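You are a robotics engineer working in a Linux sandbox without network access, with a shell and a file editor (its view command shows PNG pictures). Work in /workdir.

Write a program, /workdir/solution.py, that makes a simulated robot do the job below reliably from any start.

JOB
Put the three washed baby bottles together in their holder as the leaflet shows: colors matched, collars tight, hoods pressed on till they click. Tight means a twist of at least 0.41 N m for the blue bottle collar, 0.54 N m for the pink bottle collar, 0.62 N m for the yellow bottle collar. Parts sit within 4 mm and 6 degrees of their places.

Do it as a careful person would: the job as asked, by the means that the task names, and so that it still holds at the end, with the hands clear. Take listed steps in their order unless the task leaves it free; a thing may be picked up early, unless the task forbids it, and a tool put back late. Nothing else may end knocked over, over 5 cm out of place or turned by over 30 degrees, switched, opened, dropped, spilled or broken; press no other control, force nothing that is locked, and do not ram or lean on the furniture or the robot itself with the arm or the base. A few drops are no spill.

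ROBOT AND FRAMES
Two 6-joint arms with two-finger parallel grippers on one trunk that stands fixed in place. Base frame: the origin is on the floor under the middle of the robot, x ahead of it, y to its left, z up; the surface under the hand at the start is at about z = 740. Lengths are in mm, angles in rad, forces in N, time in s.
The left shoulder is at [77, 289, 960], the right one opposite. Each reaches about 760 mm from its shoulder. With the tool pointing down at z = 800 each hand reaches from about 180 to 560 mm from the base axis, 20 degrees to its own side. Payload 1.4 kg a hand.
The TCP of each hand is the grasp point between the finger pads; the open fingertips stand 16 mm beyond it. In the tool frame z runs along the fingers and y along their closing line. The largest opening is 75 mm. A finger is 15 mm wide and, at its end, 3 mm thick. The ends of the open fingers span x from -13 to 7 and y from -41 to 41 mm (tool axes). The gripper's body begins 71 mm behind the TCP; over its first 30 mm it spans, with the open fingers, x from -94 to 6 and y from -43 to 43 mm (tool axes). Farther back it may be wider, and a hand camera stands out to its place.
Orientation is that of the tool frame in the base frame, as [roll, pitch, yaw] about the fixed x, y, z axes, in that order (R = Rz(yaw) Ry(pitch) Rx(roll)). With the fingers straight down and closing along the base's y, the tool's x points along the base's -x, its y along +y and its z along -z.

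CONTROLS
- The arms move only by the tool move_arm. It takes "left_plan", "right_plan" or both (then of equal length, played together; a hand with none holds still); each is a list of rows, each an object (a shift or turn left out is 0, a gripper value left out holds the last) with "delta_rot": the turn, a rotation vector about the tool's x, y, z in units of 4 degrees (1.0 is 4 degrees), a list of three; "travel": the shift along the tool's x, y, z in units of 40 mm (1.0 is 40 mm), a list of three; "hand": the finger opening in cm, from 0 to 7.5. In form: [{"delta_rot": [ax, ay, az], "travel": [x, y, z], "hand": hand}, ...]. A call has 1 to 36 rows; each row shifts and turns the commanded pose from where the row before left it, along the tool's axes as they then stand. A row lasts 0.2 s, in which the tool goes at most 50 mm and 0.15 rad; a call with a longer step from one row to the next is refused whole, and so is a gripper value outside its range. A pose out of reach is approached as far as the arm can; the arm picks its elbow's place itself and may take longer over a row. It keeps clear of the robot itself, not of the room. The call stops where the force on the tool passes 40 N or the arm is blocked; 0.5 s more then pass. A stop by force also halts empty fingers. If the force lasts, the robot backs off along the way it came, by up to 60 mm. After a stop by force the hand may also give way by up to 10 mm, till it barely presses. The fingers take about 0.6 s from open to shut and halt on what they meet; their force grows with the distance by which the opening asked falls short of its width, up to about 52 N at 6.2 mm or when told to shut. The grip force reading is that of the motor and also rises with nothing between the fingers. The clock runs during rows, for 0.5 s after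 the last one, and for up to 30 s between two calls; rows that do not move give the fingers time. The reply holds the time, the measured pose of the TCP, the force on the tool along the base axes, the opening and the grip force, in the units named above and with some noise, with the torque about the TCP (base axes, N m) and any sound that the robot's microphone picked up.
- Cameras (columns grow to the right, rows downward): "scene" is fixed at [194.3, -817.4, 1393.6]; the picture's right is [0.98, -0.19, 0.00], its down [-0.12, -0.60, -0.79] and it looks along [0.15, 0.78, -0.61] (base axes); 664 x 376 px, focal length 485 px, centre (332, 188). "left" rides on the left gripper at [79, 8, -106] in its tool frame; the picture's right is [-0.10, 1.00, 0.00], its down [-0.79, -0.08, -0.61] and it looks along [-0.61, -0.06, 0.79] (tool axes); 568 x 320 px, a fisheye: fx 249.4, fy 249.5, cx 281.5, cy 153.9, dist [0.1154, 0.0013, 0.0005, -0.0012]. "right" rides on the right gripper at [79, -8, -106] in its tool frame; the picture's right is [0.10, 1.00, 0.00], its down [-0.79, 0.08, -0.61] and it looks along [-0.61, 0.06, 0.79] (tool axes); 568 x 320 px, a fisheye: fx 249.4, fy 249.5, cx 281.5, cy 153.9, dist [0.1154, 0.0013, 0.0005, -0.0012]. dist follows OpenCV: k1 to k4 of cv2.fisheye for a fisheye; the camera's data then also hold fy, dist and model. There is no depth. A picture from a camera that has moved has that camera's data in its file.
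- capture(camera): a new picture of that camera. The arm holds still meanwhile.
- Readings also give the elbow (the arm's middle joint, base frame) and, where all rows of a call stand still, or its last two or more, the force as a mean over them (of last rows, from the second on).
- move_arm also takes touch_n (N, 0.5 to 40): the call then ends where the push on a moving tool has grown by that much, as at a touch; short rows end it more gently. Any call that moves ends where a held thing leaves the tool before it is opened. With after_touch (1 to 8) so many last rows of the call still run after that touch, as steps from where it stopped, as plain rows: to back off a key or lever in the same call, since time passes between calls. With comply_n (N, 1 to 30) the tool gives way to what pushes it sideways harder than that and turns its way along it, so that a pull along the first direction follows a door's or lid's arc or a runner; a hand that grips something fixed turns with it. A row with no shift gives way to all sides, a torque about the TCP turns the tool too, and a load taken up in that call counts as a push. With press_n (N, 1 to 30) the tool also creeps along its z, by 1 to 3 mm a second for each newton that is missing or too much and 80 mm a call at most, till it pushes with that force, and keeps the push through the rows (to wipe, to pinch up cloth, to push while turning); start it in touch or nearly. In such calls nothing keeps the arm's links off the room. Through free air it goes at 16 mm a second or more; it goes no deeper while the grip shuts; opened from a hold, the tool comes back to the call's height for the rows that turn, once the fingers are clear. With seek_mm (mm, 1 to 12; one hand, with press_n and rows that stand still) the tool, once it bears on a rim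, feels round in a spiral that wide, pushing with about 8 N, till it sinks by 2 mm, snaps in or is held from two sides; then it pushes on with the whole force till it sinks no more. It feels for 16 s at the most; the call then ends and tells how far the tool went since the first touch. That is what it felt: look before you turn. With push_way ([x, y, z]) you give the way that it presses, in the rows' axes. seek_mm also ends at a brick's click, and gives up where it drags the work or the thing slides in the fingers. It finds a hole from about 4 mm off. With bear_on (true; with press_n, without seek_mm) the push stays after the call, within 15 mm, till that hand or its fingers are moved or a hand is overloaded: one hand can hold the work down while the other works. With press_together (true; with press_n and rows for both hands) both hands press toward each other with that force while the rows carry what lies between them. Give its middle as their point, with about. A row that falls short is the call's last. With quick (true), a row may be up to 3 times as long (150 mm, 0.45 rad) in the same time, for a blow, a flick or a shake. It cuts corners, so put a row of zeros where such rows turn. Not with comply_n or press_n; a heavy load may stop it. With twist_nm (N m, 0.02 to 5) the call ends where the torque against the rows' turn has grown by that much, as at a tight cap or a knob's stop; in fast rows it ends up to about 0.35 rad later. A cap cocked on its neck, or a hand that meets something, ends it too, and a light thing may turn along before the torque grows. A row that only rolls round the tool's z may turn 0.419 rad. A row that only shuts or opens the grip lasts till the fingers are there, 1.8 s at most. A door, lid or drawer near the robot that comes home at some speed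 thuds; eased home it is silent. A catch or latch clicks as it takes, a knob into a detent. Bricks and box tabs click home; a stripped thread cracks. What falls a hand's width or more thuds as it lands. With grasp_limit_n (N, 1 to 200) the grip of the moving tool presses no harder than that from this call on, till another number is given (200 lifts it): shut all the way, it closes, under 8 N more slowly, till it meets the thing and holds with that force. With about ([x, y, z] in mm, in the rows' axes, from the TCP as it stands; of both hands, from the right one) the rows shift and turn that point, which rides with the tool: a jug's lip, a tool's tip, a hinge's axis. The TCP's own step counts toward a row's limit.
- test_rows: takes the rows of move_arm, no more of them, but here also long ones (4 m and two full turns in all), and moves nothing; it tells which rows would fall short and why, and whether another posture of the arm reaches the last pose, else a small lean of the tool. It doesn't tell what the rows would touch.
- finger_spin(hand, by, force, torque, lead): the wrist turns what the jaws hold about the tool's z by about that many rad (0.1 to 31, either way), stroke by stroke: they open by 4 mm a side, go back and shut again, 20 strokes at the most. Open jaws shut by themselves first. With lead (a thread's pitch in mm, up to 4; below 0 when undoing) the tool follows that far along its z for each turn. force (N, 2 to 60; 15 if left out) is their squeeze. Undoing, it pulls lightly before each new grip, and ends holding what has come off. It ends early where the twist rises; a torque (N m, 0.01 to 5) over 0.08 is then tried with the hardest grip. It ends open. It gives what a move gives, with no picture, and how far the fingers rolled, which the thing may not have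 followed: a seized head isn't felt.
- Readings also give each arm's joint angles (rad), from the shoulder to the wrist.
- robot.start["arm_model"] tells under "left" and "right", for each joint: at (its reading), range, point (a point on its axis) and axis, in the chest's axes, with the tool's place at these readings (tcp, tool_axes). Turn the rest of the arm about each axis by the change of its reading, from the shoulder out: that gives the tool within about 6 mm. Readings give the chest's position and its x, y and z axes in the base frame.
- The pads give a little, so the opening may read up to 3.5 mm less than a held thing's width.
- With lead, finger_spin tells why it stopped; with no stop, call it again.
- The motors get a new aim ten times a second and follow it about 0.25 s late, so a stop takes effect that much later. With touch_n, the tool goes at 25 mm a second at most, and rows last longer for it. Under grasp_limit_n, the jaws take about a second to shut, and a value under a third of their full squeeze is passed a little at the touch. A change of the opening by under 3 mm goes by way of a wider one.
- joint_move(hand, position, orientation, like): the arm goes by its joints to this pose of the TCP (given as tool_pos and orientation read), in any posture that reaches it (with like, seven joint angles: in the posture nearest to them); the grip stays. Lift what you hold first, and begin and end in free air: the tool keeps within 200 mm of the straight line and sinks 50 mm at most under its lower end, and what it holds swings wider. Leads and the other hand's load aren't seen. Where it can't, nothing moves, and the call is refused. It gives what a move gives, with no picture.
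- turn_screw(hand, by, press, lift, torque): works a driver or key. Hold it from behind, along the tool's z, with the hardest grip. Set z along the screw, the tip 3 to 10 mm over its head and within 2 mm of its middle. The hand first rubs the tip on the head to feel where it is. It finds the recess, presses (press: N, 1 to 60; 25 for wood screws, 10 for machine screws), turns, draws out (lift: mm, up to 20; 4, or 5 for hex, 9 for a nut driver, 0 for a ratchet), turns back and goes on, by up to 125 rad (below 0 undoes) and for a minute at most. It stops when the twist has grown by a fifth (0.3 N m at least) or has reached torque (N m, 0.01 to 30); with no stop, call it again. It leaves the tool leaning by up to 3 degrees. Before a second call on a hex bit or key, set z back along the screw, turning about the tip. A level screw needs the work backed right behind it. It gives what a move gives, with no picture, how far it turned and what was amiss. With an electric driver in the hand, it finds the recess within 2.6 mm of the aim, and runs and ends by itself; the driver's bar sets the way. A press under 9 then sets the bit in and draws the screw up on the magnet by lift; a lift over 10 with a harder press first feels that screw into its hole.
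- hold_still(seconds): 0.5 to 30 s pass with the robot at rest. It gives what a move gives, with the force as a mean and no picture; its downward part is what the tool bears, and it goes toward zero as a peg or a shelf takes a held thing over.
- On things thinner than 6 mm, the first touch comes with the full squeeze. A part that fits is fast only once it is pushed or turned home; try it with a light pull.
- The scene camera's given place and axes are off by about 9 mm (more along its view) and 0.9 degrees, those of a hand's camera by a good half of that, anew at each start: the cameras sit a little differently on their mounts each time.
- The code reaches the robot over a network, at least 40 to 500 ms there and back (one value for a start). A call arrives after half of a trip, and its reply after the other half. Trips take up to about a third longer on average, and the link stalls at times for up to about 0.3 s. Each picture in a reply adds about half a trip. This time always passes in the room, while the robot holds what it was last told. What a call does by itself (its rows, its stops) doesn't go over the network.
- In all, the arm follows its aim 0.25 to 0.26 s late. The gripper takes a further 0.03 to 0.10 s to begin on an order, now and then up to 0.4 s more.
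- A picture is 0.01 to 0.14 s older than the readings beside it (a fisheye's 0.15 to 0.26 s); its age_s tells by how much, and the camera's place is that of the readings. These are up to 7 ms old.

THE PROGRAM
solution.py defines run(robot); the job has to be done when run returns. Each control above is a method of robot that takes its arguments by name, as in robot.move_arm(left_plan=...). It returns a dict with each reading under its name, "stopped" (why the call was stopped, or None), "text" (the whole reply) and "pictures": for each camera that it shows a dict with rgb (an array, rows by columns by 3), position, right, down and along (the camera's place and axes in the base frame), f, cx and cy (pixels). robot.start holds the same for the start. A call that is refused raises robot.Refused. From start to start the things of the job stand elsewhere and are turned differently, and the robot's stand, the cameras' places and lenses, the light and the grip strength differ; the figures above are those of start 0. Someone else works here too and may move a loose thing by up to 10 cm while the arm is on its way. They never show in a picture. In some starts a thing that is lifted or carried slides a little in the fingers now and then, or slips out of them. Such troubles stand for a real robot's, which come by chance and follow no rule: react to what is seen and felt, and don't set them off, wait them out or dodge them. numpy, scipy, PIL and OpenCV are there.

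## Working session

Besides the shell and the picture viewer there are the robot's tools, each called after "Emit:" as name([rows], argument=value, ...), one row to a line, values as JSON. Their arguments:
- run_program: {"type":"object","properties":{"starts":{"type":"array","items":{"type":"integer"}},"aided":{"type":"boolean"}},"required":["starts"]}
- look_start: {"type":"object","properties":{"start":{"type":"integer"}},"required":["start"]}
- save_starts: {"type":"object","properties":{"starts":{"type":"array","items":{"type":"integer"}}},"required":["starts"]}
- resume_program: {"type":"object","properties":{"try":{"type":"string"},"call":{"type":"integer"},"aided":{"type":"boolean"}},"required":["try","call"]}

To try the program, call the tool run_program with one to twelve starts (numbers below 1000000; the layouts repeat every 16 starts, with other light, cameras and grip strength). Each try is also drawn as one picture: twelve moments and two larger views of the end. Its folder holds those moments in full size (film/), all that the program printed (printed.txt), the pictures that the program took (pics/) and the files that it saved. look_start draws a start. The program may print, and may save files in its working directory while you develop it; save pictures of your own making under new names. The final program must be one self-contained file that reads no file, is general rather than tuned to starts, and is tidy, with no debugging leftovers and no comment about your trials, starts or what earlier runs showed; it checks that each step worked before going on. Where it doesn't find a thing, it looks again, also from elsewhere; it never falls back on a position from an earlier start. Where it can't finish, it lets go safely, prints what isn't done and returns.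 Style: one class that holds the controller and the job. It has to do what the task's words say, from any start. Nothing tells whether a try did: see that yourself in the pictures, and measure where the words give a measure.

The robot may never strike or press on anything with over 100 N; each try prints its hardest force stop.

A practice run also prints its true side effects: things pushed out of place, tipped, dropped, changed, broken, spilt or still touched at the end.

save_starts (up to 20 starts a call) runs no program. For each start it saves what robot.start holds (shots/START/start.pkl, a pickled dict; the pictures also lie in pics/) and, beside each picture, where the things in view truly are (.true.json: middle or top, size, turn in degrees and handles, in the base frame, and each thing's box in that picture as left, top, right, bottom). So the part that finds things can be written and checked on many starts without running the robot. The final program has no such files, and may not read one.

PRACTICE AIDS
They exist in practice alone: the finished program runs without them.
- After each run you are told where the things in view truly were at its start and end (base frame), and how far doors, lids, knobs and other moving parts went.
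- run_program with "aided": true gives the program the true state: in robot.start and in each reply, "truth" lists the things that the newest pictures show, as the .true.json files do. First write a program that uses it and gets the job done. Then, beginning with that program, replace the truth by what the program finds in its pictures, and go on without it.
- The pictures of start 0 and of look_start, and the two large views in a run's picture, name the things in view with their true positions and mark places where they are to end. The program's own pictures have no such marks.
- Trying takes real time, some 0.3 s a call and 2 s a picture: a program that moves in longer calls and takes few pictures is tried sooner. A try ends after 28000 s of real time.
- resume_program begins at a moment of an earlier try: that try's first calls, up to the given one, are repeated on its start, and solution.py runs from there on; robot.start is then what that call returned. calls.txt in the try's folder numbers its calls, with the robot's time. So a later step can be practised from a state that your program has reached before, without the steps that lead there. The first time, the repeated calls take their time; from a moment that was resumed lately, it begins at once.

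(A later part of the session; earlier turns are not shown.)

```bash
cd /workdir; ls; wc -l src/*.py; cat src/a_head.py src/a_const.py src/a_init.py
```

```text
pics
runs
shots
solution.py
src
start0
tools
view
    68 src/a_const.py
   125 src/a_head.py
    49 src/a_init.py
   113 src/b_kin.py
   118 src/c_motion.py
   122 src/d_pictures.py
   243 src/e_parts.py
   205 src/f_search.py
   157 src/g_plan.py
   281 src/h_handle.py
   225 src/i_job.py
  1708 src/main.py
  3414 total
"""Puts three baby bottles together in their holder, guided by the two hand cameras.

Lengths are in mm and angles in rad. A pose is a 4 x 4 matrix in the table's frame; a part's pose
has its origin at the middle of its foot and its z along the part's axis.
"""
from collections import Counter
from itertools import combinations, cycle, product
from types import SimpleNamespace

import cv2
import numpy as np
from numpy.linalg import inv, norm
from scipy.ndimage import gaussian_filter1d
from scipy.spatial.transform import Rotation

HANDS = ("left", "right")
SIDE = {"left": 1, "right": -1}
OTHER = {"left": "right", "right": "left"}
JOINTS = [0, 1, 3, 4, 5, 6]
EX, EY, EZ = np.eye(3)
TABLE = 740.0

STIFFNESS = np.array([80.0, 80, 80, 10, 10, 10])
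FRICTION_LAG = np.array([4.0, 11, 10, 9, 6, 6]) / 1000
GEAR_PLAY = 0.003
STRAIGHT_ELBOW = 0.24
LINK_WEIGHTS = np.array([0.0, 12, 9, 4.5, 4, 6])

# An arm's errors: shift and turn of its base; per joint an offset, a sag per N m and the play of
# its gear; shift and turn of the camera on its mount. Expected values and their spreads.
ERROR_MEAN = np.r_[np.zeros(12), np.radians([0, 0.05, 0.04, 0.5, 1, 0, -0.15, -0.03, 0, 0, -0.07, -0.04]),
                   np.zeros(6)]
ERROR_SPREAD = np.r_[15, 10, 8, np.radians([0.7, 1, 0.5, 0.3, 0.6, 0.6, 3, 1.5, 3]),
                     np.radians([0.001, 0.03, 0.03, 0.4, 0.5, 0.3, 0.05, 0.04, 0.03, 0.04, 0.05, 0.05]),
                     5, 5, 5, np.radians([0.4, 0.4, 0.4])]
HOME_ERROR = np.array([2.0, 8, 3])
JITTER = np.radians([0.05, 0.02, 0.02, 0.035, 0.04, 0.04])

# Where the right hand looks from (x, y, z, heading, tilt, lean to the side); the left mirrors it.
SURVEY = [(300, -330, 940, -0.3, -0.25, 0), (430, -280, 930, -0.8, 0.3, 0.2), (570, -340, 925, -0.1, 0.55, 0),
          (500, -400, 930, 1.1, 0.45, 0), (480, -220, 930, 1.5, 0.35, -0.2), (590, -170, 925, 0.3, 0.7, 0),
          (450, -120, 930, 0.1, 0.2, 0.25), (310, -130, 950, 1.0, 0.0, 0), (340, -200, 980, 0.0, -0.05, -0.2),
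          (320, -400, 980, 0.7, 0.3, 0)]

#CONSTANTS


def unit(v):
    v = np.asarray(v, float)
    return v / (norm(v, axis=-1, keepdims=True) + 1e-12)


def rot(vector):
    return Rotation.from_rotvec(vector).as_matrix()


def rotvec(matrix):
    return Rotation.from_matrix(matrix).as_rotvec()


def frame(axes, origin):
    pose = np.eye(4)
    pose[:3, :3], pose[:3, 3] = axes, origin
    return pose


def apply(pose, points):
    return np.asarray(points, float) @ pose[:3, :3].T + pose[:3, 3]


def shifted(pose, by):
    return frame(pose[:3, :3], pose[:3, 3] + by)


def turned(pose, vector, about):
    axes = rot(vector)
    return frame(axes, about - axes @ about) @ pose


def hand_pose(position, heading, tilt):
    """Fingers down, closing line level, the tips leaning by tilt toward heading."""
    return frame(rot(heading * EZ) @ rot(-tilt * EY) @ np.diag([-1.0, 1, -1]), position)


def blend(a, b, share):
    return frame(rot(share * rotvec(b[:3, :3] @ a[:3, :3].T)) @ a[:3, :3], (a + share * (b - a))[:3, 3])


def between(a, b, step, turn):
    """Poses after a, up to and including b, that start and end gently."""
    count = np.ceil(1.3 * max(norm((b - a)[:3, 3]) / step, norm(rotvec(b[:3, :3] @ a[:3, :3].T)) / turn, 0.1))
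    even = np.arange(1, count + 1) / count
    return [blend(a, b, share) for share in even - 0.1 * np.sin(2 * np.pi * even)]


def nudge(twist):
    return frame(rot(twist[3:]), twist[:3])


def displaced(pose, twist):
    """The pose shifted, and turned about its own origin, along the axes that it is given in."""
    return frame(rot(twist[3:]) @ pose[:3, :3], pose[:3, 3] + twist[:3])


def leaning(a, b):
    """The least turn that takes direction a to direction b."""
    return unit(np.cross(a, b)) * np.arctan2(norm(np.cross(a, b)), a @ b)


def raised(pose, height):
    return shifted(pose, height * EZ)


def carry(lever):
    """Maps a body's small shift and turn at one point to those at a point that lies lever farther."""
    matrix = np.eye(6)
    matrix[:3, 3:] = np.cross(np.eye(3), lever).T
    return matrix


def both(axes):
    return np.kron(np.eye(2), axes)


#HELPERS
# Half sections of the round parts: radius, height, and whether that corner shows as a line.
PROFILES = {
    "cup": [(0, 0, 0), (30, 0, 0), (31.4, 35.6, 1), (26.7, 34, 1), (27, 6, 0), (0, 6, 0)],
    "bottle": [(0, 0, 0), (25.5, 0, 0), (26, 55, 1), (26, 72, 1), (26, 77, 0), (21.8, 84.3, 0), (17.4, 93, 0),
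               (17.4, 104.6, 1), (15.6, 104.6, 1), (15, 93, 0), (0, 93, 0)],
    "vent": [(0, 0, 0), (3.7, 0, 0), (3.7, 62, 0), (17, 62, 0), (17, 65, 1), (8.5, 65, 0), (8.5, 75, 1), (0, 75, 0)],
    "nipple": [(0, 0, 0), (17.1, 0, 0), (17.3, 2, 0), (13.6, 3, 0), (14, 12, 0), (11.7, 18, 0), (4.2, 24, 0),
               (5.2, 27, 0), (5.4, 31.7, 0), (4.1, 36, 0), (0, 37, 0)],
    "collar": [(20, 0, 0), (24.5, 0, 0), (24.7, 13, 1), (21, 13, 0), (21.5, 19.7, 1), (14, 19.7, 1), (14.5, 18.5, 0),
               (20, 18, 0)],
    "hood": [(0, 0, 0), (24.4, 0, 0), (24.6, 23, 0), (21.8, 39.3, 0), (15.4, 45.1, 0), (8.2, 47.4, 0), (0, 48, 0)],
}
CUP_PITCH = 88.0

# Convex bodies of a hand in the tool's frame as rows (a, b, c, d) of a x + b y + c z <= d; the
# finger is the one on the +y side, with the gripper shut.
FINGER_PLANES = np.array([[0, -1, 0, 0], [0, 0.96, 0.28, 7.4], [1, 0, 0, 8], [-0.81, 0, 0.58, 15.8],
                          [0, 0, 1, 15], [0, 0, -1, 75]])
BODY_PLANES = np.array([[1, 0, 0, 8], [-1, 0, 0, 90], [0, 1, 0, 50], [0, -1, 0, 50], [0, 0, 1, -62],
                        [0, 0, -1, 220]])

# Brightness and two colour contrasts from red, green and blue.
OPPONENTS = np.float32([[1 / 3, 1.2, 0.7], [1 / 3, -1.2, 0.7], [1 / 3, 0, -1.4]])

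COLOURS = ("blue", "pink", "yellow")
HUES = {"blue": (215, 16), "pink": (337, 24), "yellow": (48, 10), "amber": (39, 6), "green": (152, 18)}

WANTED = ([(kind, colour) for kind in ("bottle", "collar", "hood") for colour in COLOURS]
          + 3 * [("vent", "green"), ("nipple", "amber")])

# Per kind: points of its surface (radius toward the eye, height, 1 where it has the part's colour);
# the least and the usual saturation; how well its outline usually matches; its foot over the table.
SPOTS = {"bottle": [(26, 63, 1), (26, 40, 0), (20, 87, 0)], "collar": [(23, 10, 1), (-18, 19, 1), (0, 45, 0)],
         "hood": [(24, 12, 1), (22, 30, 1), (0, 38, 1)], "nipple": [(12, 8, 1), (0, 14, 1), (0, 55, 0)],
         "vent": [(5, 71, 1), (12, 65, 1)]}
SATURATION = {"bottle": (0.22, 0.42), "collar": (0.22, 0.42), "hood": (0.1, 0.23), "nipple": (0.38, 0.54),
              "vent": (0.22, 0.42)}
USUAL_MATCH = {"bottle": 0.62, "collar": 0.85, "hood": 0.85, "nipple": 0.7, "vent": 0.55, "cup": 0.7}
STAND = {"vent": 12.0}
WORK_AREA = np.array([[150.0, -540], [820, 480]])

# Height of a part's foot over that of its cup or bottle: clear of all below it, just before the fit
# gets close, where it comes to rest, and home.
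HEIGHTS = {"bottle": (36, 41, 6, 6), "vent": (105, 51, 43, 43), "nipple": (118, 117, 108, 108),
           "collar": (145, 117, 100, 94), "hood": (145, 121, 111, 108)}
TIGHT = {"blue": 0.41, "pink": 0.54, "yellow": 0.62}

# Per kind: the fingers' lowest corner over the part's foot, how far beyond the TCP the part's axis
# passes, the opening to approach with, and the width when held.
GRASPS = {"bottle": (50.0, 0.0, 70.0, 51.0), "vent": (67.5, 9.0, 40.0, 16.3), "nipple": (4.5, 7.0, 50.0, 26.2),
          "collar": (2.5, 7.0, 68.0, 48.5), "hood": (3.5, 5.0, 68.0, 47.9)}
TILTS = (0.35, 0.5, 0.65, 0.78, 0.86, 0.94)
SWINGS = np.arange(-1.5, 1.51, 0.15)

# Balls that fill a hand with its gripper shut (x, y, z, radius); the fingers' are on the +y side.
FINGER_BALLS = np.array([(-4, 1.5, 13, 2), (4, 1.5, 13, 2), (-15, 4, -2, 4), (3, 4, -2, 4), (-25, 6.5, -20, 6.5),
                         (1, 6.5, -20, 6.5), (-47, 11, -50, 11), (-24, 11, -50, 11), (-3, 11, -50, 11),
                         (-78, 12, -66, 12), (-42, 12, -66, 12), (-6, 12, -66, 12)])
BODY_BALLS = np.array([(x, y, -79, 12) for x in (-77, -41, -5) for y in (-37, 0, 37)]
                      + [(-43, 0, z, 34) for z in (-115, -155, -195, -235)]
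                      + [(20, 0, -120, 10), (55, 0, -120, 10), (88, 0, -117, 21)])

# Half length, half width and height of the things that are not round.
BLOCKS = {"holder": (128.0, 40.0, 8.0), "rack": (85.0, 32.0, 74.0)}
ROBOT_STAND = [-50, 0, 0, 200, 600, 0, 925]
CRUISE = 865.0
PARKING = (283.0, 418.0, 1000.0)
TWIST_PLACE = np.array([370.0, 0, 888])
class Unfinished(Exception):
    """A step of the job that could not be done."""


class Mishap(Exception):
    """Something went otherwise than planned; the step is worth another try."""


class Thing(SimpleNamespace):
    """A record that equals only itself."""
    __eq__, __ne__, __hash__ = object.__eq__, object.__ne__, object.__hash__


class BottleAssembler:
    """Controller and job. One Kalman filter holds the arms' errors and the poses of all parts."""

    def __init__(self, robot):
        self.robot = robot
        self.reading = robot.start
        self.mean, self.cov = np.zeros(0), np.zeros((0, 0))
        self.arms = {hand: self.make_arm(hand) for hand in HANDS}
        self.jitters = cycle([self.add_unknowns(np.zeros(6), JITTER) for _ in range(2 * len(SURVEY) + 4)])
        self.shapes = {kind: self.make_shape(kind) for kind in PROFILES}
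        self.parts, self.stands, self.surroundings, self.lost = [], [], [], []
        self.wanted, self.cups = Counter(WANTED), {}
        self.holder = self.rack = self.ground = self.doubt = None
        self.shaken = self.cleared = self.checked = False

    # ---------------------------------------------------------------- filter

    def add_unknowns(self, mean, spread):
        size = len(self.mean)
        self.mean = np.r_[self.mean, mean]
        self.cov = np.pad(self.cov, (0, len(mean)))
        self.cov[size:, size:] = np.diag(np.square(spread))
        return np.arange(size, len(self.mean))

    def forget(self, unknowns, spread):
        self.cov[unknowns], self.cov[:, unknowns], self.mean[unknowns] = 0, 0, 0
        self.cov[unknowns, unknowns] = np.square(spread)

    def learn(self, slope, surprise, noise):
        """Takes in a measurement that exceeds its prediction by surprise."""
        shared = self.cov @ slope.T
        gain = shared @ inv(slope @ shared + noise)
        self.mean = self.mean + gain @ surprise
        self.cov = self.cov - gain @ shared.T
        self.cov = (self.cov + self.cov.T) / 2
```

```bash
cd /workdir; cat src/b_kin.py src/c_motion.py
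```

```text
    # ---------------------------------------------------------------- kinematics

    def make_arm(self, hand):
        """The arm's geometry with all joints at zero, and its state."""
        model, chest = self.reading["arm_model"][hand], np.array(self.reading["chest position"])
        pose, points, axes = np.eye(4), [], []
        for j in JOINTS:
            points.append(apply(pose, chest + model["point"][j]))
            axes.append(np.round(pose[:3, :3] @ model["axis"][j]))
            pose = pose @ turned(np.eye(4), -model["at"][j] * unit(model["axis"][j]), chest + model["point"][j])
        zero = pose @ frame(np.transpose(model["tool_axes"]), chest + model["tcp"])
        zero[:3, :3] = np.round(zero[:3, :3])
        points = np.array(points)
        points[:, 1] = points[0, 1]
        points[4] = points[5] = points[3] + (zero[2, 3] - points[3, 2]) * EZ
        arm = Thing(
            name=hand, side=SIDE[hand], points=points, axes=np.array(axes), zero=zero,
            limits=np.array(model["range"])[JOINTS], wrist=apply(inv(zero), points[5]),
            errors=self.add_unknowns(ERROR_MEAN, ERROR_SPREAD), jitter=self.add_unknowns(np.zeros(6), JITTER),
            play=np.zeros(6), bias=np.zeros(6), strain=np.zeros(6), parked=False, gripped=None,
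            opening=75.0, tilt=0.0)
        arm.aim = self.read_pose(hand)
        arm.q = self.joints(arm, arm.aim)
        arm.mount = inv(arm.aim) @ self.read_camera(self.reading["pictures"][hand])
        tool, slope = self.true_tool(self.posture(arm))
        self.learn(slope[:3], (arm.aim - tool)[:3, 3], np.diag(np.square(HOME_ERROR)))
        return arm

    @staticmethod
    def chain(arm, q):
        """The tool's pose at joint angles q, and a point and the direction of each joint's axis."""
        axes, origin, points, lines = np.eye(3), np.zeros(3), [], []
        for point, line, turn in zip(arm.points, arm.axes, rot(arm.axes * q[:, None])):
            points.append(origin + axes @ point)
            lines.append(axes @ line)
            axes = axes @ turn
            origin = points[-1] - axes @ point
        return frame(axes, origin) @ arm.zero, np.array(points), np.array(lines)

    @staticmethod
    def joints(arm, pose):
        """Joint angles that give the pose, elbow up; the arm is straight where the pose is too far."""
        wrist = apply(pose, arm.wrist) - arm.points[0]
        heading = np.arctan2(wrist[1], wrist[0])
        out = np.array([np.cos(heading), np.sin(heading), 0])
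        x, z = pose[:3, 0], pose[:3, 2]
        pitch = np.arctan2(z @ out, z[2]) % (2 * np.pi)
        swing = np.arccos(np.clip(-arm.side * (z[1] * out[0] - z[0] * out[1]), -1, 1))
        level = out * np.cos(pitch) - EZ * np.sin(pitch)
        roll = arm.side * np.arctan2(pose[:3, 1] @ level, x @ level)
        shoulder, upper, fore, last = (complex(d[2], d[0]) for d in np.diff(arm.points[:5], axis=0))
        span = complex(wrist[2], wrist @ out) - shoulder - last * np.exp(1j * pitch)
        cosine = (abs(span) ** 2 - abs(upper) ** 2 - abs(fore) ** 2) / (2 * abs(upper) * abs(fore))
        elbow = np.arccos(np.clip(cosine, -1, 1)) - np.angle(fore / upper)
        lift = np.angle(span / (upper + fore * np.exp(1j * elbow)))
        return np.array([-arm.side * heading, lift, elbow, pitch - lift - elbow, swing, roll])

    def loads(self, arm, q):
        """Roughly the torque of the arm's own weight on each joint, in N m."""
        tool, points, lines = self.chain(arm, q)
        centres = np.vstack([(points[:4] + points[1:5]) / 2, points[5], apply(tool, [-43, 0, -90])])
        weights = LINK_WEIGHTS[:, None]
        levers = np.cumsum((centres * weights)[::-1], 0)[::-1] - np.cumsum(weights[::-1], 0)[::-1] * points
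        return (levers[:, 0] * lines[:, 1] - levers[:, 1] * lines[:, 0]) / 1000

    def base(self, arm):
        error = self.mean[arm.errors]
        return shifted(turned(np.eye(4), error[3:6], arm.points[0]), error[:3])

    def joint_errors(self, arm, loads, play, jitter):
        offset, sag, gear = self.mean[arm.errors[6:24]].reshape(3, 6)
        return offset + sag * loads + gear * play + self.mean[jitter]

    def posture(self, arm, q=None):
        q = arm.q if q is None else q
        return SimpleNamespace(arm=arm, q=q, loads=self.loads(arm, q), play=arm.play, jitter=arm.jitter)

    def true_tool(self, posture):
        """Where the tool truly is in a posture, and how its shift and turn depend on the unknowns."""
        arm, base = posture.arm, self.base(posture.arm)
        tool, points, lines = self.chain(
            arm, posture.q + self.joint_errors(arm, posture.loads, posture.play, posture.jitter))
        by_joint = both(base[:3, :3]) @ np.vstack([np.cross(lines, tool[:3, 3] - points).T, lines.T])
        tool = base @ tool
        slope = np.zeros((6, len(self.mean)))
        slope[:, arm.errors[:24]] = np.hstack([
            carry(tool[:3, 3] - arm.points[0]), by_joint, by_joint * posture.loads, by_joint * posture.play])
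        slope[:, posture.jitter] = by_joint
        return tool, slope

    def true_camera(self, posture):
        arm = posture.arm
        tool, slope = self.true_tool(posture)
        camera = tool @ arm.mount @ nudge(self.mean[arm.errors[24:]])
        slope = carry(camera[:3, 3] - tool[:3, 3]) @ slope
        slope[:, arm.errors[24:]] = both(camera[:3, :3])
        return camera, slope

    def tool(self, arm):
        return self.true_tool(self.posture(arm))[0]

    def solve(self, arm, goal):
        """The joint readings, gear play aside, at which the tool truly is at goal."""
        q = self.joints(arm, inv(self.base(arm)) @ goal)
        return q - self.joint_errors(arm, self.loads(arm, q - self.mean[arm.errors[6:12]]), 0, arm.jitter)

    def leeway(self, arm, goal):
        """How far the joints stay from their limits and the elbow from being straight at goal."""
        q = np.array([self.joints(arm, inv(self.base(arm)) @ goal) - self.mean[arm.errors[6:12]],
                      self.joints(arm, goal)])
        return min((q - arm.limits[:, 0]).min(), (arm.limits[:, 1] - q).min(),
                   (q[:, 2].min() - STRAIGHT_ELBOW - 0.17) / 2.4)

    # ---------------------------------------------------------------- motion

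    def read(self, arm, name):
        return np.array(self.reading[f"{arm.name}_{name}"])

    def read_pose(self, hand):
        axes = Rotation.from_euler("xyz", self.reading[f"{hand}_orientation"]).as_matrix()
        return frame(axes, self.reading[f"{hand}_tool_pos"])

    def take_reading(self, reply):
        self.reading = reply
        for arm in self.arms.values():
            q = self.joints(arm, self.read_pose(arm.name))
            arm.play = np.clip(arm.play + (q - arm.q) / GEAR_PLAY, -1, 1)
            arm.q = q

    def send(self, aims, **options):
        """Plays commanded poses, a list for each hand; a number among them sets the opening."""
        plans = {}
        for hand, steps in aims.items():
            arm, rows = self.arms[hand], []
            for step in steps:
                if np.isscalar(step):
                    rows.append({"hand": step / 10})
                    continue
                shift, spin = step[:3, 3] - arm.aim[:3, 3], rotvec(arm.aim[:3, :3].T @ step[:3, :3])
                count = int(max(norm(shift) / 49, norm(spin) / 0.148)) + 1
                for i in range(count):
                    axes = arm.aim[:3, :3] @ rot(spin * i / count)
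                    rows.append({"travel": (shift @ axes / count / 40).tolist(),
                                 "delta_rot": (np.degrees(spin) / count / 4).tolist()})
                arm.aim = step
            plans[hand] = rows
        length = max(map(len, plans.values()))
        for first in range(0, length, 36):
            reply = self.robot.move_arm(**options, **{
                f"{hand}_plan": (rows + [{"travel": [0, 0, 0]}] * (length - len(rows)))[first:first + 36]
                for hand, rows in plans.items()})
            self.take_reading(reply)
            if reply["stopped"]:
                for hand in plans:
                    self.arms[hand].aim = self.read_pose(hand)
                    self.arms[hand].bias, self.arms[hand].strain = np.zeros((2, 6))
                return False
        return True

    def lead(self, arm):
        """How far each joint's command lies ahead of the joint, pushing aside."""
        return self.joints(arm, arm.aim) - arm.q - arm.bias - arm.strain

    def aims_along(self, arm, path, push):
        """Commanded poses that take the tool along true poses in spite of friction and gear play."""
        gear = self.mean[arm.errors[18:24]]
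        links, lead, play, aims = arm.q + gear * arm.play, self.lead(arm), arm.play, []
        for pose in path:
            change = self.solve(arm, pose) - links
            tool, points, lines = self.chain(arm, links)
            by_joint = np.cross(lines, tool[:3, 3] - points).T
            idle = change * (abs(change) < [0, 0, 0, 0.005, 0.005, 0.005])
            change += np.r_[np.linalg.solve(by_joint[:, :3], by_joint @ idle), 0, 0, 0] - idle
            way = np.sign(change) * (abs(change) > 0.0005)
            links = links + change * abs(way)
            lead = np.where(way, way * np.clip(way * lead, 0.8 * FRICTION_LAG, 2.5 * FRICTION_LAG), lead)
            play = np.where(way, way, play)
            arm.strain += (-push * by_joint[2] / 1000 / STIFFNESS - arm.strain) * min(1, (len(aims) + 1) / 3)
            aims.append(self.chain(arm, links - gear * play + lead + arm.bias + arm.strain)[0])
        return aims

    def paced(self, arm, path):
        """The path after its first pose, slowed where the links would not keep up with the motors."""
        offsets = [self.joints(arm, pose) - self.solve(arm, pose) for pose in path]
        counts = np.minimum(abs(np.diff(offsets, axis=0)).max(1) // 0.012 + 1, 12)
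        return [blend(a, b, share) for a, b, count in zip(path, path[1:], counts)
                for share in np.arange(1, count + 1) / count]

    def move_hands(self, goals, step=40.0, turn=0.13, opening=None, push=None):
        """Takes each hand through its true poses, in free air or with a downward push; False if it was stopped."""
        aims, before = {}, {}
        for hand, poses in goals.items():
            arm = self.arms[hand]
            path = [self.tool(arm)] * (4 if push else 1)
            for pose in poses:
                path += between(path[-1], pose, step, turn)
            steps = self.aims_along(arm, self.paced(arm, path), push or 0)
            aims[hand] = [opening] * (opening is not None) + steps + steps[-1:] * (3 if step > 20 else 2)
            before[hand] = self.solve(arm, path[-1]) - self.solve(arm, path[max(0, len(path) - 3)])
        if not self.send(aims):
            return False
        for hand, last in before.items() if push is None else ():
            arm = self.arms[hand]
            ran = abs(last) > 0.01
            arm.bias += 0.4 * ran * (self.lead(arm) - np.sign(last) * FRICTION_LAG)
            arm.play = np.where(ran, np.sign(last), arm.play)
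        return True

    def move(self, arm, *poses, **manner):
        if not self.move_hands({arm.name: poses}, **manner):
            raise Mishap(f"the {arm.name} hand was stopped: {self.reading['stopped']}")

    def settle(self, arm, goal, within=0.8, tries=3):
        for _ in range(tries):
            if norm((self.tool(arm) - goal)[:3, 3] * [1, 1, 0.6]) > within:
                self.move(arm, goal, step=6)

    def slack(self, arm):
        """The commanded pose at which the hand stays where it is and presses on nothing."""
        arm.strain = np.zeros(6)
        return self.chain(arm, arm.q + arm.bias)[0]

    def grip(self, arm, opening):
        self.send({arm.name: [opening]})
        return float(self.read(arm, "gripper_width"))

    def let_go(self, arm):
        arm.gripped = None
        if not self.send({arm.name: [self.slack(arm)] * 3 + [arm.opening]}):
            self.grip(arm, arm.opening)
```

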